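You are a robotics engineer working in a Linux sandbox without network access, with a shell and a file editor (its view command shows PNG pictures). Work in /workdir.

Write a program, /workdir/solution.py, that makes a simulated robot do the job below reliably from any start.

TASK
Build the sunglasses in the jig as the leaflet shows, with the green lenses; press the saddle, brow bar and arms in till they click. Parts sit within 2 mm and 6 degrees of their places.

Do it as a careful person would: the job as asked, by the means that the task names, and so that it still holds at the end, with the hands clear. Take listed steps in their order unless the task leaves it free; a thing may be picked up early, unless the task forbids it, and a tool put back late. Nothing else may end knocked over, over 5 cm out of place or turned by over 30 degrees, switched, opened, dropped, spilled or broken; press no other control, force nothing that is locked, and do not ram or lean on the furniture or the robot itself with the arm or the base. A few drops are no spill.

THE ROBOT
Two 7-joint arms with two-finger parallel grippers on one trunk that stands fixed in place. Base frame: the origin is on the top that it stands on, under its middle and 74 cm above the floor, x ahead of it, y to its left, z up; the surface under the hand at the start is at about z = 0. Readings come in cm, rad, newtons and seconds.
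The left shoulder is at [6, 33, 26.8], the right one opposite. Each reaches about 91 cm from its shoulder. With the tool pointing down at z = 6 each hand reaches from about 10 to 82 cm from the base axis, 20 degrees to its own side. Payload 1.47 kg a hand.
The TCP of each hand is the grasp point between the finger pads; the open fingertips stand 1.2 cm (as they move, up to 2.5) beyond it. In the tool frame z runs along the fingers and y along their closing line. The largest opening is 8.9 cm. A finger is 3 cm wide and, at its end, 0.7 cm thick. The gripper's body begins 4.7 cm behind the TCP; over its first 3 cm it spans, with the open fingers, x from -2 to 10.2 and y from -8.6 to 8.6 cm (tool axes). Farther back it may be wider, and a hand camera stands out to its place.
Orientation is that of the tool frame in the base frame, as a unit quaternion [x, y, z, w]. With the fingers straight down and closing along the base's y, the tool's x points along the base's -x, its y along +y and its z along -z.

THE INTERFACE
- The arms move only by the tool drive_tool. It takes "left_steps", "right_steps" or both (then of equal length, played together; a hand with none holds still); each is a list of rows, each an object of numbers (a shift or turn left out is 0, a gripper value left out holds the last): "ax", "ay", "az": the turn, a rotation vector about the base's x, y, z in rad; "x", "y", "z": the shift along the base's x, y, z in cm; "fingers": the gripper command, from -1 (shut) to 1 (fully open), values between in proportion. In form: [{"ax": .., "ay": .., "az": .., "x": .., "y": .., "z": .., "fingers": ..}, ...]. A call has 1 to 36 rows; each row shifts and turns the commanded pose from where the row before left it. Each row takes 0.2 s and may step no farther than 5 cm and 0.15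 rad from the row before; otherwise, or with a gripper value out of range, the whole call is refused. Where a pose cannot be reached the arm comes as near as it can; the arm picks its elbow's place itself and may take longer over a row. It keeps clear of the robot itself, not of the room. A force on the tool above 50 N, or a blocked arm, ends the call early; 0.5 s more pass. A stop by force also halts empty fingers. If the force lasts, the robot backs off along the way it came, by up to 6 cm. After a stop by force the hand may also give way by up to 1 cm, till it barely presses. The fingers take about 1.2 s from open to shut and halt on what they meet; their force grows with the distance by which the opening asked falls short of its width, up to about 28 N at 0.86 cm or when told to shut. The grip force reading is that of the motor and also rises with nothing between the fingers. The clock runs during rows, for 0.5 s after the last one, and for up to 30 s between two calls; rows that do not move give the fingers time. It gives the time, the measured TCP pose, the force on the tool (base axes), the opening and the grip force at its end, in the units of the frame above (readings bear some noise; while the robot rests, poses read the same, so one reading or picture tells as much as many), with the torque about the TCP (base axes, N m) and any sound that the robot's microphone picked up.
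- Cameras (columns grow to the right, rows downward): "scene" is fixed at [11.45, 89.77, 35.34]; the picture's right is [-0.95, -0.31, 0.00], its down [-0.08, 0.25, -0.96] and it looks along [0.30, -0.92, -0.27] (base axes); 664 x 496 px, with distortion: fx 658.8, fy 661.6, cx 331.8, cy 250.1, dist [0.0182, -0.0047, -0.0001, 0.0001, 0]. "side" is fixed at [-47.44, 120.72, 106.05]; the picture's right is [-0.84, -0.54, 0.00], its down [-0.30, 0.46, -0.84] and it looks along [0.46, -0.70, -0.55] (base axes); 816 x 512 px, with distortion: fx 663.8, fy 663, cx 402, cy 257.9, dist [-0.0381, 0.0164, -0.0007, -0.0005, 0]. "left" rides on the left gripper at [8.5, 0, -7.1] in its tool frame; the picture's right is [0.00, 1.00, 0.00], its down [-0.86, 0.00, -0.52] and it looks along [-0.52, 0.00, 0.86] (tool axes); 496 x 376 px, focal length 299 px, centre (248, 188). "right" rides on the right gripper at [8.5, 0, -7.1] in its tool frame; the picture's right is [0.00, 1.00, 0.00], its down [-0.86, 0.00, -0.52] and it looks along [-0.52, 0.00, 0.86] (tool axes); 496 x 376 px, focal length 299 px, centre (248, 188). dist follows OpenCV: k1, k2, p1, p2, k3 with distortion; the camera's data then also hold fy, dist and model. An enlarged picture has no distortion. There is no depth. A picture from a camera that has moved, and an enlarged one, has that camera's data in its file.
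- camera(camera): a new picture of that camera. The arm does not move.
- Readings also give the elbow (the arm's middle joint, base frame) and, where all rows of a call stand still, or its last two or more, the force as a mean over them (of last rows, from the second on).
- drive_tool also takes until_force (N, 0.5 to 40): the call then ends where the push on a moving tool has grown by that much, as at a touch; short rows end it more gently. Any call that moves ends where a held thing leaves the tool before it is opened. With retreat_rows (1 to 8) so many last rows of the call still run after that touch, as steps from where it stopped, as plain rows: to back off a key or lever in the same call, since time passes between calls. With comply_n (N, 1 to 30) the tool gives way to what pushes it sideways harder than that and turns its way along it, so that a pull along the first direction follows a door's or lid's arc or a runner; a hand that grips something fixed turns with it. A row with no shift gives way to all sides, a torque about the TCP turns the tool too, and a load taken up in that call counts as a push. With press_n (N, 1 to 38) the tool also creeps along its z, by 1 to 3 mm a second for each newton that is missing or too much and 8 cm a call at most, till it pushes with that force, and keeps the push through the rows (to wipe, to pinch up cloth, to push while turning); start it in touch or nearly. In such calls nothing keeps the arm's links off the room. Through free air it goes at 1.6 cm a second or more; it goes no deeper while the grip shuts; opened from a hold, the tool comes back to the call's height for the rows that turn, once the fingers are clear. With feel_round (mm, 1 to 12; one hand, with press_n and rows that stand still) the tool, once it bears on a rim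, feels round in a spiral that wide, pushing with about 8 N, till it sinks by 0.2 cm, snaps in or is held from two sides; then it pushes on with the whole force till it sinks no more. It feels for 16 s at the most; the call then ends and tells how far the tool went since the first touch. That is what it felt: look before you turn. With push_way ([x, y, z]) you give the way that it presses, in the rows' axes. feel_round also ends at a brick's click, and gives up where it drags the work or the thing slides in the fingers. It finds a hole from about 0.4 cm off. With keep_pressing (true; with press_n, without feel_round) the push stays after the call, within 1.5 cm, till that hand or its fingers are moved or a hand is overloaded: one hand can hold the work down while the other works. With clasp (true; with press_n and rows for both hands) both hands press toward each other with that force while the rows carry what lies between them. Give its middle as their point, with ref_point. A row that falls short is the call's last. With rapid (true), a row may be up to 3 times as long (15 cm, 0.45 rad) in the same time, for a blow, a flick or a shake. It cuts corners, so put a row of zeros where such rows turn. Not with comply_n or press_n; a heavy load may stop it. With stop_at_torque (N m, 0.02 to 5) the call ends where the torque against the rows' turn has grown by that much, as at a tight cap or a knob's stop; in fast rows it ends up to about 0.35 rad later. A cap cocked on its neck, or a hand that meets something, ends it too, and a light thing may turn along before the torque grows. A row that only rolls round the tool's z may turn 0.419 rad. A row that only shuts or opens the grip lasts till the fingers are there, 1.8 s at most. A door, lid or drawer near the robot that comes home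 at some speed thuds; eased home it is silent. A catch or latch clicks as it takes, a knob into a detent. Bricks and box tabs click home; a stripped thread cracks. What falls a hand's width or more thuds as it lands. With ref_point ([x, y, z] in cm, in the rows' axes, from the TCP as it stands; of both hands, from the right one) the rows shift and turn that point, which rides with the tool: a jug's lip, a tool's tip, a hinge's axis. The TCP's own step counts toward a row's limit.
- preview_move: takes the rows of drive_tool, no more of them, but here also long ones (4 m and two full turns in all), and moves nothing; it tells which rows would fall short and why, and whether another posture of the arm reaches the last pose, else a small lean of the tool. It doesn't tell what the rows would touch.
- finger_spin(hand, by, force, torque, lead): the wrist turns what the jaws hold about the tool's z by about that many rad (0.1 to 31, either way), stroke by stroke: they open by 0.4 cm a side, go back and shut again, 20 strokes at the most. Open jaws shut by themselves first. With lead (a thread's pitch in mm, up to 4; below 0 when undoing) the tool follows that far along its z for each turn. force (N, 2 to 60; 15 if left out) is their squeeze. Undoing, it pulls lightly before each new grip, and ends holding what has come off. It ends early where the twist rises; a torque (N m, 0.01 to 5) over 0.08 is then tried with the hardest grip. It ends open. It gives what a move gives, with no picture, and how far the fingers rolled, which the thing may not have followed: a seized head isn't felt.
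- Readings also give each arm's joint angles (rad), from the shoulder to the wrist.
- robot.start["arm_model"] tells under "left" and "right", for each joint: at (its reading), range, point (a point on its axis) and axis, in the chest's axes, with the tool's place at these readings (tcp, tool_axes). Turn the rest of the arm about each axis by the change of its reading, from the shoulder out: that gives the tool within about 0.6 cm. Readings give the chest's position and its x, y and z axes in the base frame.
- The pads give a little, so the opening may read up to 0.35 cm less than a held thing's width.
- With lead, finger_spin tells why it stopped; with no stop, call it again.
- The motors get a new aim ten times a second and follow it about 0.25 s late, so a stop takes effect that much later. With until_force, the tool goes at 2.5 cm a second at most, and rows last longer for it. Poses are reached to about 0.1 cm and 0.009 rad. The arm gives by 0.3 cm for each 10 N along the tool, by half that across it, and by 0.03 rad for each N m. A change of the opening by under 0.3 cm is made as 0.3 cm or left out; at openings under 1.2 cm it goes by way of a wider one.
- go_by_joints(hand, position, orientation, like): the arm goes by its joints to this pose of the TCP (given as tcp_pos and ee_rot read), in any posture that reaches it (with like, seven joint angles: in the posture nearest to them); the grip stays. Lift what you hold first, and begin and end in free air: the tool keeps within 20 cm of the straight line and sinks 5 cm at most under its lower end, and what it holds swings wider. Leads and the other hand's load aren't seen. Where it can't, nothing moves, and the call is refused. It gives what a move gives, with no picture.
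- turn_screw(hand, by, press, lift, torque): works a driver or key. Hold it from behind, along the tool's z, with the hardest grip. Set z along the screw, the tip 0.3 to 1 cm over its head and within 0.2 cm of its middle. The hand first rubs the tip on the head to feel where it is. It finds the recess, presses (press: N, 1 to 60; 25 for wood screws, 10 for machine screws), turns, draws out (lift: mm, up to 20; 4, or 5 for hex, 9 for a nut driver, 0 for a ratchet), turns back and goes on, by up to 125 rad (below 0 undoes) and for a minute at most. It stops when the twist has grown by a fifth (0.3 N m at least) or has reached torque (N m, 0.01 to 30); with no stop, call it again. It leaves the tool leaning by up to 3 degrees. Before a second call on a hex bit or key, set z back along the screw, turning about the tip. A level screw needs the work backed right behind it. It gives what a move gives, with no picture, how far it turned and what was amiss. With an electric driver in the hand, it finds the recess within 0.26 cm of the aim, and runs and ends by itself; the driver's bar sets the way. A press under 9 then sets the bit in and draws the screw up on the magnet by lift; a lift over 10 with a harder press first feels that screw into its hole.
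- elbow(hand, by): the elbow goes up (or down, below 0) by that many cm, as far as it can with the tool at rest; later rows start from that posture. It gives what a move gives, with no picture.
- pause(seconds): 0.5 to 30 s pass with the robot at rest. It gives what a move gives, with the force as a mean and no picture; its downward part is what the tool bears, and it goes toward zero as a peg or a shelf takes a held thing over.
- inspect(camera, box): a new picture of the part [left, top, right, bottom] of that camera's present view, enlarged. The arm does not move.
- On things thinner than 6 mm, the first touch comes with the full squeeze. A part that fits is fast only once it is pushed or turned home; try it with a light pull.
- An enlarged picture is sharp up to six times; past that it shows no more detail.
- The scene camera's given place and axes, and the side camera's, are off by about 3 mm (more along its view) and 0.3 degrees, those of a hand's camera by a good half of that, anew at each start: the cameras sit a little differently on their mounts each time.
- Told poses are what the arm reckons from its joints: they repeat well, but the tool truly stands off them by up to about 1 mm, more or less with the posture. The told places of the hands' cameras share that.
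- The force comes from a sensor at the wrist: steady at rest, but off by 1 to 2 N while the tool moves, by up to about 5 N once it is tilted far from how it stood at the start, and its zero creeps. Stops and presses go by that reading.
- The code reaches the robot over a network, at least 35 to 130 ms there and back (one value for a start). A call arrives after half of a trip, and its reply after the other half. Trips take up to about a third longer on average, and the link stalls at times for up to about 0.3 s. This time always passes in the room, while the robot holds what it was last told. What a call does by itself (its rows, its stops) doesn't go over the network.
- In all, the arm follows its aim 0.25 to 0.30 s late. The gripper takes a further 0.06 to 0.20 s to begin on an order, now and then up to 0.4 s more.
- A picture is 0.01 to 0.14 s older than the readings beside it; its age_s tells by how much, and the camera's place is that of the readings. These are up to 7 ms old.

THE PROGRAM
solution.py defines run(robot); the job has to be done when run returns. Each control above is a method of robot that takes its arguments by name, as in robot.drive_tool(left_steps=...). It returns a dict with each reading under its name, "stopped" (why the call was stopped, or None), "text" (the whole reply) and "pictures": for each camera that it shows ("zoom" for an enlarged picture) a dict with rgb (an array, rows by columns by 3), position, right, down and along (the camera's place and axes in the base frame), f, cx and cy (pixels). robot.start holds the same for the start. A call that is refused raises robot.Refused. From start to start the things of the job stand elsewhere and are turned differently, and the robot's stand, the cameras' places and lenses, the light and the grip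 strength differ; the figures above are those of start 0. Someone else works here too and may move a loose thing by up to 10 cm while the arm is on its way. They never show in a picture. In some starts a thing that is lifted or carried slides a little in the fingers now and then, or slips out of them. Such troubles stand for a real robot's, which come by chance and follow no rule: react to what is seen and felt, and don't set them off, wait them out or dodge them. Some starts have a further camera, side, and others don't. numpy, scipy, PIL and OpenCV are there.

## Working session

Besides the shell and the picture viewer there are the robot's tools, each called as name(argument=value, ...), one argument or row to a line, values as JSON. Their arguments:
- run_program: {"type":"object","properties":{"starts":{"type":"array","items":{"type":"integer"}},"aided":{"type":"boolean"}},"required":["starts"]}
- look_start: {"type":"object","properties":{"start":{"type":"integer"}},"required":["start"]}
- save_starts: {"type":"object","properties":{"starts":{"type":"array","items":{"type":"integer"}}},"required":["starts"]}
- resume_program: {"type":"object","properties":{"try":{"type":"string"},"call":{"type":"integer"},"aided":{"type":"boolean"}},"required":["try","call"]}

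Start 0 reads:
time: 0.0
left_tcp_pos: [40.75, 22.04, 32.58]
left_ee_rot: [-0.001, 1.0, 0.0, 0.0]
left_ft_force: [0.0, 0.0, 0.0]
left_wrist_torque: [0.0, 0.0, 0.0]
left_width: 8.87
left_grasp_force: 0.0
left_joint angles: [1.457, -0.675, -0.831, 2.115, -0.48, 1.527, -2.367]
left_elbow: [8.08, 48.89, 51.9]
right_tcp_pos: [38.11, -9.11, 30.82]
right_ee_rot: [0.0, 1.0, 0.0, 0.0]
right_ft_force: [0.0, 0.0, 0.0]
right_wrist_torque: [0.0, 0.0, 0.0]
right_width: 8.87
right_grasp_force: 0.1
right_joint angles: [0.777, -0.271, -0.12, 2.087, -0.033, 1.323, -2.471]
right_elbow: [4.39, -35.4, 56.41]
chest position: [-0.0, -0.0, 26.81]
chest axes: [[1.0, 0.0, 0.0], [0.0, 1.0, 0.0], [0.0, 0.0, 1.0]]
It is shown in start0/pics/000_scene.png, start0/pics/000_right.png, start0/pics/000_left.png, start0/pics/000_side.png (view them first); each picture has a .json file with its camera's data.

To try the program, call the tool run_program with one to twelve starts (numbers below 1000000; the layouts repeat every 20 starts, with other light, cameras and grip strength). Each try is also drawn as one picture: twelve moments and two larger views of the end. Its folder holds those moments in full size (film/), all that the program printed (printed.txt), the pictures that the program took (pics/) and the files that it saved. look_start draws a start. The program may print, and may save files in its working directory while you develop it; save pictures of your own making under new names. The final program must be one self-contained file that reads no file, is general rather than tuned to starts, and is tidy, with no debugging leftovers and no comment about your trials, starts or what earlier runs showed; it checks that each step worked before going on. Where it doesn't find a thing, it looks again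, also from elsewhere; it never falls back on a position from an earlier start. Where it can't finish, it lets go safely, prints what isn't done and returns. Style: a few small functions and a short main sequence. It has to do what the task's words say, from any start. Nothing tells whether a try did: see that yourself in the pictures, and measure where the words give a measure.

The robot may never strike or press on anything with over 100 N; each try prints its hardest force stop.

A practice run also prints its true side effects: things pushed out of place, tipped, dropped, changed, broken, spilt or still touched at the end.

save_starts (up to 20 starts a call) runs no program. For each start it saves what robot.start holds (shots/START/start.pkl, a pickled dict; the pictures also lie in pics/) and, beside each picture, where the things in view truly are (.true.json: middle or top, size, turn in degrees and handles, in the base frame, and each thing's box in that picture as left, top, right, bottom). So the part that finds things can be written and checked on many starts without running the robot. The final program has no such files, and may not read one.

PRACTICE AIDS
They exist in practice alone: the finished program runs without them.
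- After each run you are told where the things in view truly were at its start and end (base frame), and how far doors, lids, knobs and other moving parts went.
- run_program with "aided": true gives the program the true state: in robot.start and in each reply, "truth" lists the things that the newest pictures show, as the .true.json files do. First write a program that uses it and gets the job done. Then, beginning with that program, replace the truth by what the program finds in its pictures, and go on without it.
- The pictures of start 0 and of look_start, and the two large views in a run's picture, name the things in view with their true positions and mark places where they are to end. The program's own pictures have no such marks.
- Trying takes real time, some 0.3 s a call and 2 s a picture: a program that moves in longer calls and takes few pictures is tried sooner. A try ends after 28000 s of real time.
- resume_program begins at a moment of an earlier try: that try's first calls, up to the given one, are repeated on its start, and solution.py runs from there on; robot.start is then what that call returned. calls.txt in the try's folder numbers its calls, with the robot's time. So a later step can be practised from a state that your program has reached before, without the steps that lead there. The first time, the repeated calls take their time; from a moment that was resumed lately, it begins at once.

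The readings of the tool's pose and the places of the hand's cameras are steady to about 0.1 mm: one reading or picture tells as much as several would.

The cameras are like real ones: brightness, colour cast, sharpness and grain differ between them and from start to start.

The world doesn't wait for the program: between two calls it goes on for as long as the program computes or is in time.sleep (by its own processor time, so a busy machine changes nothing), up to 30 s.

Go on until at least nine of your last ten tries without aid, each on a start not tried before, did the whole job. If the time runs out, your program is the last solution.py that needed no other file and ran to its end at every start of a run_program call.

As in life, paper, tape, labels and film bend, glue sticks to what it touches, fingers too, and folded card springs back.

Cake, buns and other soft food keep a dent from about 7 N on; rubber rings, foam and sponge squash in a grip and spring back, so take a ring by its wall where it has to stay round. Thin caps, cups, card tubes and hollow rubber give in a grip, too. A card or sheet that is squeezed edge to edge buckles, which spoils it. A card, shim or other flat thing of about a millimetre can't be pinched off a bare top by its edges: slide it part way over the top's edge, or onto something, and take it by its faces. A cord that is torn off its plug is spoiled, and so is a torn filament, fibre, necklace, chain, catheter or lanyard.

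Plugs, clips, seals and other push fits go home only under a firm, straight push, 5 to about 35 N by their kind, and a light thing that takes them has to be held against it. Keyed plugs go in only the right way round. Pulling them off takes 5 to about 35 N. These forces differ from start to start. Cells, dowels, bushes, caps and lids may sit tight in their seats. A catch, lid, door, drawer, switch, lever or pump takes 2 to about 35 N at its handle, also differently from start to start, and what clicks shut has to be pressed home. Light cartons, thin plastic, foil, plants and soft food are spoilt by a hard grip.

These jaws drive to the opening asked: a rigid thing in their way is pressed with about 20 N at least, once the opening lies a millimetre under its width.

```bash
cd /workdir; ls -laR . | head -50; cat start0/pics/*.json; nproc; python -V
```

```text
.:
total 16
drwxr-xr-x  4 agent agent 4096 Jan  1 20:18 .
drwxr-xr-x 22 root  root  4096 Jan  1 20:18 ..
drwxr-xr-x  2 agent agent 4096 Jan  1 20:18 pics
drwxr-xr-x  3 agent agent 4096 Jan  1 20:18 start0

./pics:
total 8
drwxr-xr-x 2 agent agent 4096 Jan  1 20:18 .
drwxr-xr-x 4 agent agent 4096 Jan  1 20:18 ..

./start0:
total 12
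drwxr-xr-x 3 agent agent 4096 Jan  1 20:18 .
drwxr-xr-x 4 agent agent 4096 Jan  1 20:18 ..
drwxr-xr-x 2 agent agent 4096 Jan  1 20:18 pics

./start0/pics:
total 1420
drwxr-xr-x 2 agent agent   4096 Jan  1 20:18 .
drwxr-xr-x 3 agent agent   4096 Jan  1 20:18 ..
-rw-r--r-- 1 agent agent    190 Jan  1  1970 000_left.json
-rw-r--r-- 1 agent agent 223577 Jan  1  1970 000_left.png
-rw-r--r-- 1 agent agent    192 Jan  1  1970 000_right.json
-rw-r--r-- 1 agent agent 277552 Jan  1  1970 000_right.png
-rw-r--r-- 1 agent agent    275 Jan  1  1970 000_scene.json
-rw-r--r-- 1 agent agent 443701 Jan  1  1970 000_scene.png
-rw-r--r-- 1 agent agent    278 Jan  1  1970 000_side.json
-rw-r--r-- 1 agent agent 477019 Jan  1  1970 000_side.png
{"position": [32.34, 21.99, 39.63], "right": [-0.0025, 1.0, -0.001], "down": [0.855, 0.0026, 0.5188], "along": [0.5188, 0.0005, -0.855], "f": 298.8, "cx": 248.0, "cy": 188.0, "age_s": 0.037}{"position": [29.57, -9.18, 37.9], "right": [0.0003, 1.0, -0.0009], "down": [0.8553, 0.0001, 0.5182], "along": [0.5182, -0.0009, -0.8553], "f": 298.8, "cx": 248.0, "cy": 188.0, "age_s": 0.022}{"position": [11.45, 89.77, 35.34], "right": [-0.9519, -0.3065, 0.0], "down": [-0.0818, 0.2542, -0.9637], "along": [0.2953, -0.9173, -0.2671], "f": 658.8, "cx": 331.8, "cy": 250.1, "fy": 661.6, "dist": [0.0182, -0.0047, -0.0001, 0.0001, 0], "model": "radial", "age_s": 0.022}{"position": [-47.44, 120.72, 106.05], "right": [-0.8386, -0.5447, 0.0], "down": [-0.2989, 0.4602, -0.8359], "along": [0.4553, -0.701, -0.5488], "f": 663.8, "cx": 402.0, "cy": 257.9, "fy": 663.0, "dist": [-0.0381, 0.0164, -0.0007, -0.0005, 0], "model": "radial", "age_s": 0.036}2
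Python 3.13.15
```

View /workdir/start0/pics/000_scene.png

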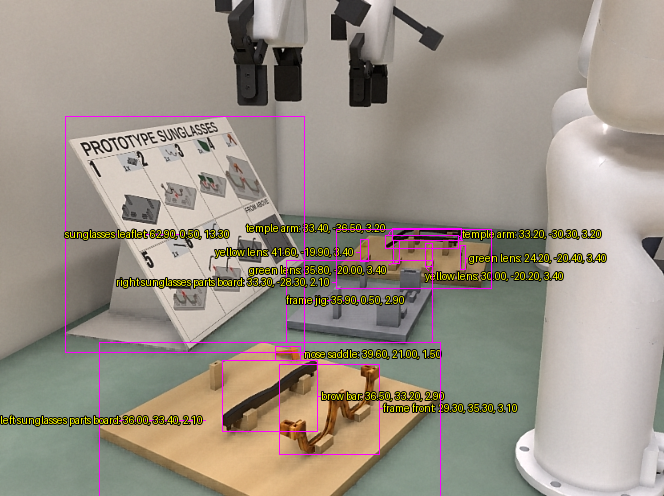

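View /workdir/start0/pics/000_right.png

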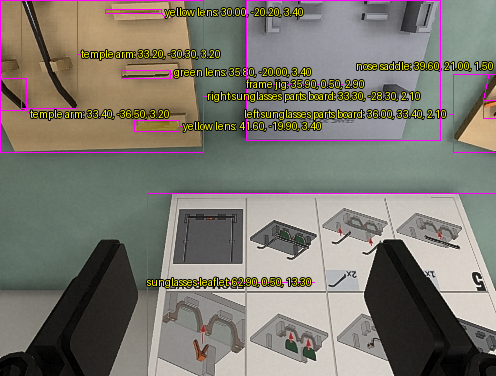

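View /workdir/start0/pics/000_left.png

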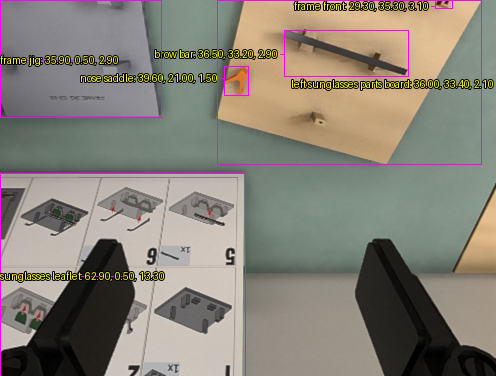

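View /workdir/start0/pics/000_side.png

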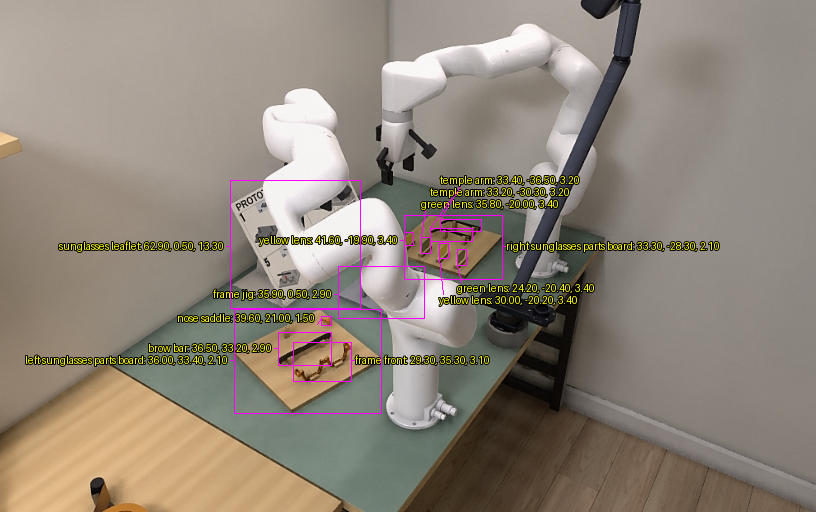

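save_starts(
  starts=[0,1,2,3,4,5,6,7,8,9,10,11,12,13,14,15,16,17,18,19],
)

```text
shots/0: start.pkl, pics/000_scene.true.json, pics/000_right.true.json, pics/000_left.true.json, pics/000_side.true.json
shots/1: start.pkl, pics/000_scene.true.json, pics/000_right.true.json, pics/000_left.true.json, pics/000_side.true.json
shots/2: start.pkl, pics/000_scene.true.json, pics/000_right.true.json, pics/000_left.true.json, pics/000_side.true.json
shots/3: start.pkl, pics/000_scene.true.json, pics/000_right.true.json, pics/000_left.true.json, pics/000_side.true.json
shots/4: start.pkl, pics/000_scene.true.json, pics/000_right.true.json, pics/000_left.true.json, pics/000_side.true.json
shots/5: start.pkl, pics/000_scene.true.json, pics/000_right.true.json, pics/000_left.true.json, pics/000_side.true.json
shots/6: start.pkl, pics/000_scene.true.json, pics/000_right.true.json, pics/000_left.true.json, pics/000_side.true.json
shots/7: start.pkl, pics/000_scene.true.json, pics/000_right.true.json, pics/000_left.true.json, pics/000_side.true.json
shots/8: start.pkl, pics/000_scene.true.json, pics/000_right.true.json, pics/000_left.true.json, pics/000_side.true.json
shots/9: start.pkl, pics/000_scene.true.json, pics/000_right.true.json, pics/000_left.true.json, pics/000_side.true.json
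shots/10: start.pkl, pics/000_scene.true.json, pics/000_right.true.json, pics/000_left.true.json, pics/000_side.true.json
shots/11: start.pkl, pics/000_scene.true.json, pics/000_right.true.json, pics/000_left.true.json, pics/000_side.true.json
shots/12: start.pkl, pics/000_scene.true.json, pics/000_right.true.json, pics/000_left.true.json, pics/000_side.true.json
shots/13: start.pkl, pics/000_scene.true.json, pics/000_right.true.json, pics/000_left.true.json, pics/000_side.true.json
shots/14: start.pkl, pics/000_scene.true.json, pics/000_right.true.json, pics/000_left.true.json, pics/000_side.true.json
shots/15: start.pkl, pics/000_scene.true.json, pics/000_right.true.json, pics/000_left.true.json, pics/000_side.true.json
shots/16: start.pkl, pics/000_scene.true.json, pics/000_right.true.json, pics/000_left.true.json, pics/000_side.true.json
shots/17: start.pkl, pics/000_scene.true.json, pics/000_right.true.json, pics/000_left.true.json, pics/000_side.true.json
shots/18: start.pkl, pics/000_scene.true.json, pics/000_right.true.json, pics/000_left.true.json, pics/000_side.true.json
shots/19: start.pkl, pics/000_scene.true.json, pics/000_right.true.json, pics/000_left.true.json, pics/000_side.true.json
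```

```bash
cd /workdir; ls shots/0 shots/0/pics; cat shots/0/pics/000_scene.true.json; echo; python -c "
import pickle
s=pickle.load(open('shots/0/start.pkl','rb'))
for k,v in s.items():
    if k!='pictures': print(k,repr(v))
for k,v in s['pictures'].items(): print(k,{a:(b if a!='rgb' else b.shape) for a,b in v.items()})
"; pip list 2>/dev/null; free -g
```

```text
shots/0:
pics
start.pkl

shots/0/pics:
000_left.json
000_left.png
000_left.true.json
000_right.json
000_right.png
000_right.true.json
000_scene.json
000_scene.png
000_scene.true.json
000_side.json
000_side.png
000_side.true.json
{"time_s": 0.0, "things": [{"name": "frame front", "centre": [29.3, 35.3, 3.1], "size": [14.6, 1.8, 3.8], "yaw": -106.0, "tilt": 0, "foot_top_z": [1.2, 5.0], "box": [279, 364, 379, 454]}, {"name": "green lens", "centre": [24.2, -20.4, 3.4], "size": [5.0, 0.2, 3.8], "yaw": -88.0, "tilt": 1, "foot_top_z": [1.5, 5.3], "box": [460, 245, 465, 269]}, {"name": "green lens", "centre": [35.8, -20.0, 3.4], "size": [5.0, 0.2, 3.8], "yaw": -88.0, "tilt": 1, "foot_top_z": [1.5, 5.3], "box": [393, 240, 399, 263]}, {"name": "nose saddle", "centre": [39.6, 21.0, 1.5], "size": [2.6, 1.2, 2.7], "yaw": -125.0, "tilt": 72, "foot_top_z": [0.5, 2.5], "box": [275, 346, 300, 360]}, {"name": "brow bar", "centre": [36.5, 33.2, 2.9], "size": [14.6, 0.7, 1.9], "yaw": -106.0, "tilt": 0, "foot_top_z": [1.9, 3.8], "box": [222, 360, 317, 431]}, {"name": "temple arm", "centre": [33.2, -30.3, 3.2], "size": [0.4, 13.6, 2.8], "yaw": -88.0, "tilt": 0, "foot_top_z": [1.8, 4.6], "box": [385, 235, 458, 248]}, {"name": "temple arm", "centre": [33.4, -36.5, 3.2], "size": [0.4, 13.6, 2.8], "yaw": -88.0, "tilt": 0, "foot_top_z": [1.8, 4.6], "box": [392, 228, 461, 240]}, {"name": "yellow lens", "centre": [41.6, -19.9, 3.4], "size":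 [5.0, 0.2, 3.8], "yaw": -88.0, "tilt": 1, "foot_top_z": [1.5, 5.3], "box": [360, 239, 368, 261]}, {"name": "yellow lens", "centre": [30.0, -20.2, 3.4], "size": [5.0, 0.2, 3.8], "yaw": -88.0, "tilt": 1, "foot_top_z": [1.5, 5.3], "box": [425, 243, 432, 266]}, {"name": "frame jig", "centre": [35.9, 0.5, 2.9], "size": [20.0, 17.0, 5.8], "yaw": -90.0, "tilt": 0, "foot_top_z": [0.0, 5.8], "box": [286, 260, 432, 342]}, {"name": "left sunglasses parts board", "centre": [36.0, 33.4, 2.1], "size": [25.0, 25.0, 4.1], "yaw": -106.0, "tilt": 0, "foot_top_z": [0.0, 4.1], "box": [99, 342, 440, 502]}, {"name": "sunglasses leaflet", "centre": [62.9, 0.5, 13.3], "size": [42.0, 19.3, 26.5], "yaw": -90.0, "tilt": 0, "foot_top_z": [0.0, 26.5], "box": [65, 116, 304, 352]}, {"name": "right sunglasses parts board", "centre": [33.3, -28.3, 2.1], "size": [25.0, 25.0, 4.2], "yaw": -88.0, "tilt": 0, "foot_top_z": [0.0, 4.2], "box": [336, 229, 491, 288]}]}
stopped None
text 'time: 0.0\nleft_tcp_pos: [40.75, 22.04, 32.58]\nleft_ee_rot: [-0.001, 1.0, 0.0, 0.0]\nleft_ft_force: [0.0, 0.0, 0.0]\nleft_wrist_torque: [0.0, 0.0, 0.0]\nleft_width: 8.87\nleft_grasp_force: 0.0\nleft_joint angles: [1.457, -0.675, -0.831, 2.115, -0.48, 1.527, -2.367]\nleft_elbow: [8.08, 48.89, 51.9]\nright_tcp_pos: [38.11, -9.11, 30.82]\nright_ee_rot: [0.0, 1.0, 0.0, 0.0]\nright_ft_force: [0.0, 0.0, 0.0]\nright_wrist_torque: [0.0, 0.0, 0.0]\nright_width: 8.87\nright_grasp_force: 0.1\nright_joint angles: [0.777, -0.271, -0.12, 2.087, -0.033, 1.323, -2.471]\nright_elbow: [4.39, -35.4, 56.41]\nchest position: [-0.0, -0.0, 26.81]\nchest axes: [[1.0, 0.0, 0.0], [0.0, 1.0, 0.0], [0.0, 0.0, 1.0]]'
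time 0.0
left_tcp_pos [40.75, 22.04, 32.58]
left_ee_rot [-0.001, 1.0, 0.0, 0.0]
left_ft_force [0.0, 0.0, 0.0]
left_wrist_torque [0.0, 0.0, 0.0]
left_width 8.87
left_grasp_force 0.0
left_joint angles [1.457, -0.675, -0.831, 2.115, -0.48, 1.527, -2.367]
left_elbow [8.08, 48.89, 51.9]
right_tcp_pos [38.11, -9.11, 30.82]
right_ee_rot [0.0, 1.0, 0.0, 0.0]
right_ft_force [0.0, 0.0, 0.0]
right_wrist_torque [0.0, 0.0, 0.0]
right_width 8.87
right_grasp_force 0.1
right_joint angles [0.777, -0.271, -0.12, 2.087, -0.033, 1.323, -2.471]
right_elbow [4.39, -35.4, 56.41]
chest position [-0.0, -0.0, 26.81]
chest axes [[1.0, 0.0, 0.0], [0.0, 1.0, 0.0], [0.0, 0.0, 1.0]]
arm_model {'left': {'at': [1.457, -0.67527, -0.83025, 2.11551, -0.48066, 1.52629, -2.36649], 'range': [[-3.05433, 3.05433], [-2.02458, 2.05949], [-3.05433, 3.05433], [-0.05236, 3.15905], [-3.05433, 3.05433], [-1.65806, 3.10669], [-3.05433, 3.05433]], 'point': [[6.0, 33.0, 0.0], [6.0, 33.0, 0.0], [3.92, 51.2, 22.87], [8.09, 48.89, 25.09], [35.29, 27.35, 30.46], [35.29, 27.35, 30.46], [40.74, 22.04, 20.76]], 'axis': [[0.0, 0.0, -1.0], [0.9935, 0.1135, 0.0], [0.071, -0.621, -0.7806], [0.6049, 0.649, -0.4614], [-0.7151, 0.6976, 0.0438], [0.6983, 0.7158, 0.0006], [-0.0009, 0.0001, 1.0]], 'slides': [False, False, False, False, False, False, False], 'tcp': [40.75, 22.04, 5.78], 'tool_axes': [[-1.0, -0.002, -0.0009], [-0.002, 1.0, -0.0001], [0.0009, -0.0001, -1.0]]}, 'right': {'at': [0.77685, -0.27053, -0.12008, 2.08811, -0.03334, 1.32209, -2.47156], 'range': [[-3.05433, 3.05433], [-2.02458, 2.05949], [-3.05433, 3.05433], [-0.05236, 3.15905], [-3.05433, 3.05433], [-1.65806, 3.10669], [-3.05433, 3.05433]], 'point': [[6.0, -33.0, 0.0], [6.0, -33.0, 0.0], [0.41, -38.49, 28.24], [4.44, -35.42, 29.63], [32.13, -13.84, 28.71], [32.13, -13.84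, 28.71], [38.09, -9.13, 19.02]], 'axis': [[0.0, 0.0, 1.0], [-0.7011, 0.7131, 0.0], [-0.1906, -0.1874, 0.9636], [-0.6137, 0.7889, 0.032], [0.7602, 0.6014, -0.246], [-0.6205, 0.7842, -0.0002], [0.0003, -0.0001, -1.0]], 'slides': [False, False, False, False, False, False, False], 'tcp': [38.09, -9.13, 4.04], 'tool_axes': [[-1.0, 0.0006, -0.0002], [0.0006, 1.0, -0.0001], [0.0003, -0.0001, -1.0]]}}
scene {'position': array([11.45, 89.77, 35.34]), 'right': array([-0.9519, -0.3065,  0.    ]), 'down': array([-0.0818,  0.2542, -0.9637]), 'along': array([ 0.2953, -0.9173, -0.2671]), 'f': 658.8, 'cx': 331.8, 'cy': 250.1, 'fy': 661.6, 'dist': array([ 0.0182, -0.0047, -0.0001,  0.0001,  0.    ]), 'model': 'radial', 'age_s': 0.022, 'rgb': (496, 664, 3)}
right {'position': array([29.57, -9.18, 37.9 ]), 'right': array([ 3.e-04,  1.e+00, -9.e-04]), 'down': array([8.553e-01, 1.000e-04, 5.182e-01]), 'along': array([ 0.5182, -0.0009, -0.8553]), 'f': 298.8, 'cx': 248.0, 'cy': 188.0, 'age_s': 0.022, 'rgb': (376, 496, 3)}
left {'position': array([32.34, 21.99, 39.63]), 'right': array([-0.0025,  1.    , -0.001 ]), 'down': array([0.855 , 0.0026, 0.5188]), 'along': array([ 5.188e-01,  5.000e-04, -8.550e-01]), 'f': 298.8, 'cx': 248.0, 'cy': 188.0, 'age_s': 0.037, 'rgb': (376, 496, 3)}
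side {'position': array([-47.44, 120.72, 106.05]), 'right': array([-0.8386, -0.5447,  0.    ]), 'down': array([-0.2989,  0.4602, -0.8359]), 'along': array([ 0.4553, -0.701 , -0.5488]), 'f': 663.8, 'cx': 402.0, 'cy': 257.9, 'fy': 663.0, 'dist': array([-0.0381,  0.0164, -0.0007, -0.0005,  0.    ]), 'model': 'radial', 'age_s': 0.036, 'rgb': (512, 816, 3)}
               total        used        free      shared  buff/cache   available
Mem:               3           0           3           0           0           3
Swap:              0           0           0
```

```bash
cd /workdir; python -c "
import json,glob
for s in range(20):
    T={}
    for f in glob.glob(f'shots/{s}/pics/*.true.json'):
        for t in json.load(open(f))['things']:
            T[(t['name'],tuple(t['centre']))]=t
    print('---',s)
    for k in sorted(T):
        t=T[k]; print('  ',t['name'],t['centre'],t['size'],t['yaw'],t['tilt'],t['foot_top_z'])
" | head -150
python -c "
import cv2,scipy,numpy,PIL; print(cv2.__version__,scipy.__version__,numpy.__version__,PIL.__version__)
import importlib
for m in ['matplotlib','skimage','torch','sklearn','numba','mujoco']:
    print(m, importlib.util.find_spec(m) is not None)
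"
```

```text
--- 0
   brow bar [36.5, 33.2, 2.9] [14.6, 0.7, 1.9] -106.0 0 [1.9, 3.8]
   frame front [29.3, 35.3, 3.1] [14.6, 1.8, 3.8] -106.0 0 [1.2, 5.0]
   frame jig [35.9, 0.5, 2.9] [20.0, 17.0, 5.8] -90.0 0 [0.0, 5.8]
   green lens [24.2, -20.4, 3.4] [5.0, 0.2, 3.8] -88.0 1 [1.5, 5.3]
   green lens [35.8, -20.0, 3.4] [5.0, 0.2, 3.8] -88.0 1 [1.5, 5.3]
   left sunglasses parts board [36.0, 33.4, 2.1] [25.0, 25.0, 4.1] -106.0 0 [0.0, 4.1]
   nose saddle [39.6, 21.0, 1.5] [2.6, 1.2, 2.7] -125.0 72 [0.5, 2.5]
   right sunglasses parts board [33.3, -28.3, 2.1] [25.0, 25.0, 4.2] -88.0 0 [0.0, 4.2]
   sunglasses leaflet [62.9, 0.5, 13.3] [42.0, 19.3, 26.5] -90.0 0 [0.0, 26.5]
   temple arm [33.2, -30.3, 3.2] [0.4, 13.6, 2.8] -88.0 0 [1.8, 4.6]
   temple arm [33.4, -36.5, 3.2] [0.4, 13.6, 2.8] -88.0 0 [1.8, 4.6]
   yellow lens [30.0, -20.2, 3.4] [5.0, 0.2, 3.8] -88.0 1 [1.5, 5.3]
   yellow lens [41.6, -19.9, 3.4] [5.0, 0.2, 3.8] -88.0 1 [1.5, 5.3]
--- 1
   brow bar [37.7, 26.4, 2.9] [14.6, 0.7, 1.9] -100.0 0 [1.9, 3.8]
   frame front [31.7, 36.1, 3.1] [14.6, 1.8, 3.8] -54.0 0 [1.2, 5.0]
   frame jig [35.9, 0.5, 2.9] [20.0, 17.0, 5.8] -90.0 0 [0.0, 5.8]
   green lens [24.4, -18.5, 3.4] [5.0, 0.2, 3.8] -97.0 1 [1.5, 5.3]
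   green lens [35.9, -19.8, 3.4] [5.0, 0.2, 3.8] -97.0 1 [1.5, 5.3]
   left sunglasses parts board [37.2, 26.5, 2.1] [25.0, 25.0, 4.1] -100.0 0 [0.0, 4.1]
   nose saddle [43.5, 34.8, 1.5] [2.6, 1.2, 2.7] -19.0 72 [0.5, 2.5]
   right sunglasses parts board [32.2, -27.6, 2.1] [25.0, 25.0, 4.2] -97.0 0 [0.0, 4.2]
   sunglasses leaflet [63.0, 11.0, 13.3] [42.0, 19.3, 26.5] -89.0 0 [0.0, 26.5]
   temple arm [31.1, -35.7, 3.2] [0.4, 13.6, 2.8] -97.0 0 [1.8, 4.6]
   temple arm [31.8, -29.6, 3.2] [0.4, 13.6, 2.8] -97.0 0 [1.8, 4.6]
   yellow lens [30.1, -19.1, 3.4] [5.0, 0.2, 3.8] -97.0 1 [1.5, 5.3]
   yellow lens [41.6, -20.5, 3.4] [5.0, 0.2, 3.8] -97.0 1 [1.5, 5.3]
--- 2
   brow bar [31.9, 28.4, 2.9] [14.6, 0.7, 1.9] -101.0 0 [1.9, 3.8]
   frame front [25.7, 29.4, 3.1] [14.6, 1.8, 3.8] 88.0 0 [1.2, 5.0]
   frame jig [30.9, 0.5, 2.9] [20.0, 17.0, 5.8] -90.0 0 [0.0, 5.8]
   green lens [21.9, -17.4, 3.4] [5.0, 0.2, 3.8] -87.0 1 [1.5, 5.3]
   green lens [33.5, -16.7, 3.4] [5.0, 0.2, 3.8] -87.0 1 [1.5, 5.3]
   left sunglasses parts board [31.4, 28.5, 2.1] [25.0, 25.0, 4.1] -101.0 0 [0.0, 4.1]
   nose saddle [40.6, 32.8, 1.5] [2.6, 1.2, 2.7] -128.0 72 [0.5, 2.5]
   right sunglasses parts board [31.2, -25.0, 2.1] [25.0, 25.0, 4.2] -87.0 0 [0.0, 4.2]
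   sunglasses leaflet [58.0, 1.6, 13.3] [42.0, 19.3, 26.5] -89.0 0 [0.0, 26.5]
   temple arm [31.2, -27.0, 3.2] [0.4, 13.6, 2.8] -87.0 0 [1.8, 4.6]
   temple arm [31.5, -33.2, 3.2] [0.4, 13.6, 2.8] -87.0 0 [1.8, 4.6]
   yellow lens [27.7, -17.0, 3.4] [5.0, 0.2, 3.8] -87.0 1 [1.5, 5.3]
   yellow lens [39.3, -16.3, 3.4] [5.0, 0.2, 3.8] -87.0 1 [1.5, 5.3]
--- 3
   brow bar [37.0, 38.5, 2.9] [14.6, 0.7, 1.9] -83.0 0 [1.9, 3.8]
   frame front [39.7, 24.9, 1.9] [14.6, 1.8, 3.8] -172.0 0 [0.0, 3.8]
   frame jig [35.9, 10.5, 2.9] [20.0, 17.0, 5.8] -90.0 0 [0.0, 5.8]
   green lens [26.6, -8.3, 3.4] [5.0, 0.2, 3.8] -86.0 1 [1.5, 5.3]
   green lens [38.2, -7.4, 3.4] [5.0, 0.2, 3.8] -86.0 1 [1.5, 5.3]
   left sunglasses parts board [36.5, 38.5, 2.1] [25.0, 25.0, 4.1] -83.0 0 [0.0, 4.1]
   nose saddle [31.3, 37.2, 1.5] [2.6, 1.2, 2.7] -5.0 72 [0.5, 2.5]
   right sunglasses parts board [36.1, -15.7, 2.1] [25.0, 25.0, 4.2] -86.0 0 [0.0, 4.2]
   sunglasses leaflet [62.7, 9.7, 13.3] [42.0, 19.3, 26.5] -88.0 0 [0.0, 26.5]
   temple arm [36.1, -17.8, 3.2] [0.4, 13.6, 2.8] -86.0 0 [1.8, 4.6]
   temple arm [36.6, -23.9, 3.2] [0.4, 13.6, 2.8] -86.0 0 [1.8, 4.6]
   yellow lens [32.4, -7.8, 3.4] [5.0, 0.2, 3.8] -86.0 1 [1.5, 5.3]
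   yellow lens [44.0, -6.9, 3.4] [5.0, 0.2, 3.8] -86.0 1 [1.5, 5.3]
--- 4
   brow bar [33.9, 28.0, 2.9] [14.6, 0.7, 1.9] -93.0 0 [1.9, 3.8]
   frame front [26.5, 28.4, 3.1] [14.6, 1.8, 3.8] -93.0 0 [1.2, 5.0]
   frame jig [30.9, -4.5, 2.9] [20.0, 17.0, 5.8] -90.0 0 [0.0, 5.8]
   green lens [18.8, -22.6, 3.4] [5.0, 0.2, 3.8] -90.0 1 [1.5, 5.3]
   green lens [30.4, -22.6, 3.4] [5.0, 0.2, 3.8] -90.0 1 [1.5, 5.3]
   left sunglasses parts board [33.4, 28.0, 2.1] [25.0, 25.0, 4.1] -93.0 0 [0.0, 4.1]
   nose saddle [37.9, 29.8, 1.5] [2.6, 1.2, 2.7] 9.0 72 [0.5, 2.5]
   right sunglasses parts board [27.7, -30.8, 2.1] [25.0, 25.0, 4.2] -90.0 0 [0.0, 4.2]
   sunglasses leaflet [56.7, -9.3, 13.3] [42.0, 19.3, 26.5] -89.0 0 [0.0, 26.5]
   temple arm [27.6, -39.0, 3.2] [0.4, 13.6, 2.8] -90.0 0 [1.8, 4.6]
   temple arm [27.6, -32.8, 3.2] [0.4, 13.6, 2.8] -90.0 0 [1.8, 4.6]
   yellow lens [24.6, -22.6, 3.4] [5.0, 0.2, 3.8] -90.0 1 [1.5, 5.3]
   yellow lens [36.2, -22.6, 3.4] [5.0, 0.2, 3.8] -90.0 1 [1.5, 5.3]
--- 5
   brow bar [31.3, 33.9, 2.9] [14.6, 0.7, 1.9] -97.0 0 [1.9, 3.8]
   frame front [23.9, 34.7, 3.1] [14.6, 1.8, 3.8] -97.0 0 [1.2, 5.0]
   frame jig [30.9, 5.5, 2.9] [20.0, 17.0, 5.8] -90.0 0 [0.0, 5.8]
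   green lens [19.0, -17.0, 3.4] [5.0, 0.2, 3.8] -86.0 1 [1.5, 5.3]
   green lens [30.5, -16.2, 3.4] [5.0, 0.2, 3.8] -86.0 1 [1.5, 5.3]
   left sunglasses parts board [30.8, 33.9, 2.1] [25.0, 25.0, 4.1] -97.0 0 [0.0, 4.1]
   nose saddle [39.0, 37.9, 1.5] [2.6, 1.2, 2.7] 59.0 72 [0.5, 2.5]
   right sunglasses parts board [28.3, -24.6, 2.1] [25.0, 25.0, 4.2] -86.0 0 [0.0, 4.2]
   sunglasses leaflet [57.7, 8.3, 13.3] [42.0, 19.3, 26.5] -90.0 0 [0.0, 26.5]
   temple arm [28.3, -26.6, 3.2] [0.4, 13.6, 2.8] -86.0 0 [1.8, 4.6]
   temple arm [28.7, -32.7, 3.2] [0.4, 13.6, 2.8] -86.0 0 [1.8, 4.6]
   yellow lens [24.7, -16.6, 3.4] [5.0, 0.2, 3.8] -86.0 1 [1.5, 5.3]
   yellow lens [36.3, -15.8, 3.4] [5.0, 0.2, 3.8] -86.0 1 [1.5, 5.3]
--- 6
   brow bar [38.4, 39.5, 2.9] [14.6, 0.7, 1.9] -87.0 0 [1.9, 3.8]
   frame front [30.9, 39.1, 3.1] [14.6, 1.8, 3.8] -87.0 0 [1.2, 5.0]
   frame jig [35.9, 10.5, 2.9] [20.0, 17.0, 5.8] -90.0 0 [0.0, 5.8]
   green lens [26.2, -6.6, 3.4] [5.0, 0.2, 3.8] -103.0 1 [1.5, 5.3]
   green lens [37.6, -9.1, 3.4] [5.0, 0.2, 3.8] -103.0 1 [1.5, 5.3]
   left sunglasses parts board [37.9, 39.5, 2.1] [25.0, 25.0, 4.1] -87.0 0 [0.0, 4.1]
   nose saddle [49.1, 33.5, 1.5] [2.6, 1.2, 2.7] 99.0 72 [0.5, 2.5]
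   right sunglasses parts board [33.1, -16.5, 2.1] [25.0, 25.0, 4.2] -103.0 0 [0.0, 4.2]
   sunglasses leaflet [62.9, 15.1, 13.3] [42.0, 19.3, 26.5] -91.0 0 [0.0, 26.5]
   temple arm [31.2, -24.5, 3.2] [0.4, 13.6, 2.8] -103.0 0 [1.8, 4.6]
   temple arm [32.5, -18.4, 3.2] [0.4, 13.6, 2.8] -103.0 0 [1.8, 4.6]
   yellow lens [31.9, -7.8, 3.4] [5.0, 0.2, 3.8] -103.0 1 [1.5, 5.3]
   yellow lens [43.2, -10.4, 3.4] [5.0, 0.2, 3.8] -103.0 1 [1.5, 5.3]
--- 7
   brow bar [31.9, 26.4, 2.9] [14.6, 0.7, 1.9] -91.0 0 [1.9, 3.8]
   frame front [24.4, 26.6, 3.1] [14.6, 1.8, 3.8] -91.0 0 [1.2, 5.0]
   frame jig [30.9, -4.5, 2.9] [20.0, 17.0, 5.8] -90.0 0 [0.0, 5.8]
   green lens [21.6, -23.5, 3.4] [5.0, 0.2, 3.8] -89.0 1 [1.5, 5.3]
   green lens [33.2, -23.2, 3.4] [5.0, 0.2, 3.8] -89.0 1 [1.5, 5.3]
   left sunglasses parts board [31.4, 26.4, 2.1] [25.0, 25.0, 4.1] -91.0 0 [0.0, 4.1]
   nose saddle [40.8, 18.9, 1.5] [2.6, 1.2, 2.7] -178.0 72 [0.5, 2.5]
   right sunglasses parts board [30.6, -31.4, 2.1] [25.0, 25.0, 4.2] -89.0 0 [0.0, 4.2]
   sunglasses leaflet [56.6, -0.9, 13.3] [42.0, 19.3, 26.5] -88.0 0 [0.0, 26.5]
   temple arm [30.5, -33.4, 3.2] [0.4, 13.6, 2.8] -89.0 0 [1.8, 4.6]
   temple arm [30.7, -39.6, 3.2] [0.4, 13.6, 2.8] -89.0 0 [1.8, 4.6]
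   yellow lens [27.4, -23.3, 3.4] [5.0, 0.2, 3.8] -89.0 1 [1.5, 5.3]
   yellow lens [39.0, -23.1, 3.4] [5.0, 0.2, 3.8] -89.0 1 [1.5, 5.3]
--- 8
   brow bar [38.2, 30.6, 2.9] [14.6, 0.7, 1.9] -89.0 0 [1.9, 3.8]
   frame front [32.9, 33.1, 3.1] [14.6, 1.8, 3.8] 107.0 0 [1.2, 5.0]
   frame jig [35.9, 0.5, 2.9] [20.0, 17.0, 5.8] -90.0 0 [0.0, 5.8]
   green lens [22.9, -20.6, 3.4] [5.0, 0.2, 3.8] -91.0 1 [1.5, 5.3]
   green lens [34.5, -20.9, 3.4] [5.0, 0.2, 3.8] -91.0 1 [1.5, 5.3]
   left sunglasses parts board [37.7, 30.6, 2.1] [25.0, 25.0, 4.1] -89.0 0 [0.0, 4.1]
   nose saddle [49.0, 36.6, 1.5] [2.6, 1.2, 2.7] -37.0 69 [0.3, 2.7]
   right sunglasses parts board [31.5, -29.0, 2.1] [25.0, 25.0, 4.2] -91.0 0 [0.0, 4.2]
   sunglasses leaflet [62.9, 0.5, 13.3] [42.0, 19.3, 26.5] -90.0 0 [0.0, 26.5]
   temple arm [31.2, -37.2, 3.2] [0.4, 13.6, 2.8] -91.0 0 [1.8, 4.6]
   temple arm [31.3, -31.0, 3.2] [0.4, 13.6, 2.8] -91.0 0 [1.8, 4.6]
   yellow lens [28.7, -20.8, 3.4] [5.0, 0.2, 3.8] -91.0 1 [1.5, 5.3]
   yellow lens [40.3, -21.1, 3.4] [5.0, 0.2, 3.8] -91.0 1 [1.5, 5.3]
--- 9
   brow bar [31.7, 28.6, 2.9] [14.6, 0.7, 1.9] -93.0 0 [1.9, 3.8]
   frame front [24.3, 29.0, 3.1] [14.6, 1.8, 3.8] -93.0 0 [1.2, 5.0]
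   frame jig [30.9, 0.5, 2.9] [20.0, 17.0, 5.8] -90.0 0 [0.0, 5.8]
   green lens [20.0, -16.5, 3.4] [5.0, 0.2, 3.8] -92.0 1 [1.5, 5.3]
   green lens [31.6, -17.0, 3.4] [5.0, 0.2, 3.8] -92.0 1 [1.5, 5.3]
   left sunglasses parts board [31.2, 28.7, 2.1] [25.0, 25.0, 4.1] -93.0 0 [0.0, 4.1]
   nose saddle [40.3, 35.1, 1.5] [2.6, 1.2, 2.7] 106.0 72 [0.5, 2.5]
   right sunglasses parts board [28.5, -25.0, 2.1] [25.0, 25.0, 4.2] -92.0 0 [0.0, 4.2]
   sunglasses leaflet [58.5, 2.1, 13.3] [42.0, 19.3, 26.5] -90.0 0 [0.0, 26.5]
   temple arm [28.1, -33.2, 3.2] [0.4, 13.6, 2.8] -92.0 0 [1.8, 4.6]
   temple arm [28.3, -27.0, 3.2] [0.4, 13.6, 2.8] -92.0 0 [1.8, 4.6]
   yellow lens [25.8, -16.7, 3.4] [5.0, 0.2, 3.8] -92.0 1 [1.5, 5.3]
   yellow lens [37.4, -17.2, 3.4] [5.0, 0.2, 3.8] -92.0 1 [1.5, 5.3]
--- 10
   brow bar [37.6, 28.7, 2.9] [14.6, 0.7, 1.9] -99.0 0 [1.9, 3.8]
   frame front [31.4, 32.5, 3.1] [14.6, 1.8, 3.8] -130.0 0 [1.2, 5.0]
   frame jig [35.9, 0.5, 2.9] [20.0, 17.0, 5.8] -90.0 0 [0.0, 5.8]
   green lens [23.0, -16.5, 3.4] [5.0, 0.2, 3.8] -89.0 1 [1.5, 5.3]
   green lens [34.6, -16.2, 3.4] [5.0, 0.2, 3.8] -89.0 1 [1.5, 5.3]
   left sunglasses parts board [37.1, 28.8, 2.1] [25.0, 25.0, 4.1] -99.0 0 [0.0, 4.1]
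   nose saddle [41.8, 28.7, 1.5] [2.6, 1.2, 2.7] 169.0 72 [0.5, 2.5]
   right sunglasses parts board [32.1, -24.5, 2.1] [25.0, 25.0, 4.2] -89.0 0 [0.0, 4.2]
   sunglasses leaflet [59.1, -8.7, 13.3] [42.0, 19.3, 26.5] -91.0 0 [0.0, 26.5]
4.12.0 1.16.1 2.3.5 12.3.0
matplotlib False
skimage False
torch False
sklearn False
numba False
mujoco TrueException ignored on flushing sys.stdout:
BrokenPipeError: [Errno 32] Broken pipe
```

```bash
cd /workdir; mkdir -p v; python -c "
import pickle,numpy as np,cv2
for cam in ['scene','left','right']:
    ims=[]
    for s in range(20):
        p=pickle.load(open(f'shots/{s}/start.pkl','rb'))
        im=cv2.resize(p['pictures'][cam]['rgb'],(400,300),interpolation=cv2.INTER_AREA)
        cv2.putText(im,str(s),(5,25),0,0.8,(255,0,0),2)
        ims.append(im)
        if cam=='scene': print(s,p['pictures'][cam]['position'],p['pictures'][cam]['along'],p['pictures'][cam]['f'],p['pictures'][cam]['rgb'].shape,list(p['pictures']),p['left_tcp_pos'],p['right_tcp_pos'],p['chest position'],p['pictures']['left']['f'],p['pictures']['left']['rgb'].shape,p['arm_model']['left']['point'][0])
    m=np.vstack([np.hstack(ims[i*5:i*5+5]) for i in range(4)])
    cv2.imwrite(f'v/all_{cam}.png',m[...,::-1])
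"
```

```text
0 [11.45 89.77 35.34] [ 0.2953 -0.9173 -0.2671] 658.8 (496, 664, 3) ['scene', 'right', 'left', 'side'] [40.75, 22.04, 32.58] [38.11, -9.11, 30.82] [-0.0, -0.0, 26.81] 298.8 (376, 496, 3) [6.0, 33.0, 0.0]
1 [-9.51  0.89 79.04] [ 0.4808  0.066  -0.8743] 291.8 (496, 664, 3) ['scene', 'right', 'left', 'side'] [41.23, 21.05, 24.94] [42.62, -17.98, 26.77] [-0.01, -0.02, 26.8] 298.8 (376, 496, 3) [6.0, 33.0, 0.0]
2 [43.94 77.28 53.15] [-0.1822 -0.8432 -0.5059] 540.7 (496, 664, 3) ['scene', 'right', 'left', 'side'] [43.09, 16.92, 27.25] [44.61, -12.3, 28.56] [-0.01, -0.0, 26.83] 298.8 (376, 496, 3) [6.0, 33.0, 0.0]
3 [-4.23 86.31 40.81] [ 0.4815 -0.817  -0.3173] 658.8 (496, 664, 3) ['scene', 'right', 'left', 'side'] [37.91, 26.65, 35.08] [37.79, -10.13, 29.99] [0.0, -0.01, 26.82] 298.8 (376, 496, 3) [6.0, 33.0, 0.0]
4 [30.76 81.38 50.36] [-0.0536 -0.8888 -0.4552] 578.0 (496, 664, 3) ['scene', 'right', 'left', 'side'] [43.09, 17.09, 25.98] [40.84, -21.91, 25.41] [-0.0, 0.02, 26.8] 298.8 (376, 496, 3) [6.0, 33.0, 0.0]
5 [28.71 89.63 39.85] [-0.0029 -0.9378 -0.347 ] 643.9 (496, 664, 3) ['scene', 'right', 'left', 'side'] [38.86, 25.16, 28.68] [44.09, -13.94, 28.43] [-0.0, 0.01, 26.78] 298.8 (376, 496, 3) [6.0, 33.0, 0.0]
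6 [10.53 90.84 47.58] [ 0.2422 -0.876  -0.4171] 628.2 (496, 664, 3) ['scene', 'right', 'left', 'side'] [47.64, 39.49, 26.43] [38.68, -6.28, 33.9] [0.02, 0.0, 26.79] 298.8 (376, 496, 3) [6.0, 33.0, 0.0]
7 [ 42.29 111.28  56.3 ] [-0.1255 -0.9219 -0.3666] 658.8 (496, 664, 3) ['scene', 'right', 'left', 'side'] [37.58, 10.95, 33.03] [38.6, -25.53, 32.95] [-0.02, -0.01, 26.8] 298.8 (376, 496, 3) [6.0, 33.0, 0.0]
8 [33.54 89.66 39.94] [-0.0322 -0.939  -0.3423] 652.0 (496, 664, 3) ['scene', 'right', 'left', 'side'] [34.88, 17.82, 34.24] [41.86, -19.83, 28.05] [-0.0, 0.01, 26.81] 298.8 (376, 496, 3) [6.0, 33.0, 0.0]
9 [28.59 85.9  37.49] [ 0.0033 -0.9501 -0.3121] 617.0 (496, 664, 3) ['scene', 'right', 'left', 'side'] [36.01, 15.34, 32.44] [41.99, -19.51, 28.39] [0.01, -0.0, 26.8] 298.8 (376, 496, 3) [6.0, 33.0, 0.0]
10 [-9.51 -0.   78.98] [ 4.761e-01 -1.000e-04 -8.794e-01] 310.2 (496, 664, 3) ['scene', 'right', 'left', 'side'] [43.97, 23.41, 29.4] [37.86, -10.04, 29.06] [-0.01, -0.0, 26.81] 298.8 (376, 496, 3) [6.0, 33.0, 0.0]
11 [ 6.39 79.15 40.07] [ 0.4086 -0.8501 -0.3323] 639.0 (496, 664, 3) ['scene', 'right', 'left', 'side'] [37.08, 12.67, 33.99] [40.49, -22.33, 29.4] [-0.01, -0.0, 26.79] 298.8 (376, 496, 3) [6.0, 33.0, 0.0]
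12 [ 3.66 81.44 34.43] [ 0.3931 -0.8811 -0.2628] 653.6 (496, 664, 3) ['scene', 'right', 'left', 'side'] [36.94, 13.0, 31.82] [54.78, -31.25, 24.94] [-0.0, 0.0, 26.83] 298.8 (376, 496, 3) [6.0, 33.0, 0.0]
13 [ -1.65 118.4   43.54] [ 0.3063 -0.9212 -0.2399] 658.8 (496, 664, 3) ['scene', 'right', 'left', 'side'] [41.95, 19.57, 29.43] [36.21, -14.94, 32.04] [-0.02, 0.02, 26.81] 298.8 (376, 496, 3) [6.0, 33.0, 0.0]
14 [ 25.93 115.27  66.18] [ 0.0551 -0.8971 -0.4383] 658.8 (496, 664, 3) ['scene', 'right', 'left', 'side'] [43.45, 25.32, 32.5] [42.72, -17.82, 24.52] [0.0, -0.0, 26.8] 298.8 (376, 496, 3) [6.0, 33.0, 0.0]
15 [23.28 93.26 37.5 ] [ 0.0302 -0.9491 -0.3136] 658.8 (496, 664, 3) ['scene', 'right', 'left', 'side'] [42.55, 28.85, 27.65] [37.54, -11.07, 30.67] [-0.01, 0.0, 26.8] 298.8 (376, 496, 3) [6.0, 33.0, 0.0]
16 [ 43.05 118.78  42.11] [-0.1688 -0.9568 -0.2365] 658.8 (496, 664, 3) ['scene', 'right', 'left', 'side'] [39.78, 23.64, 29.21] [35.77, -16.02, 34.89] [0.01, -0.0, 26.81] 298.8 (376, 496, 3) [6.0, 33.0, 0.0]
17 [15.33 84.37 33.26] [ 0.1857 -0.9514 -0.2458] 658.8 (496, 664, 3) ['scene', 'right', 'left', 'side'] [34.96, 17.65, 34.28] [35.82, -15.74, 32.4] [-0.0, -0.01, 26.79] 298.8 (376, 496, 3) [6.0, 33.0, 0.0]
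18 [41.1  90.1  35.58] [-0.3052 -0.903  -0.3024] 591.4 (496, 664, 3) ['scene', 'right', 'left', 'side'] [38.24, 26.03, 32.67] [44.19, -13.66, 26.24] [-0.0, 0.0, 26.82] 298.8 (376, 496, 3) [6.0, 33.0, 0.0]
19 [ 4.65 78.5  47.46] [ 0.3961 -0.8174 -0.4182] 625.0 (496, 664, 3) ['scene', 'right', 'left', 'side'] [36.49, 14.41, 31.77] [43.0, -17.15, 29.73] [-0.02, 0.0, 26.8] 298.8 (376, 496, 3) [6.0, 33.0, 0.0]
```

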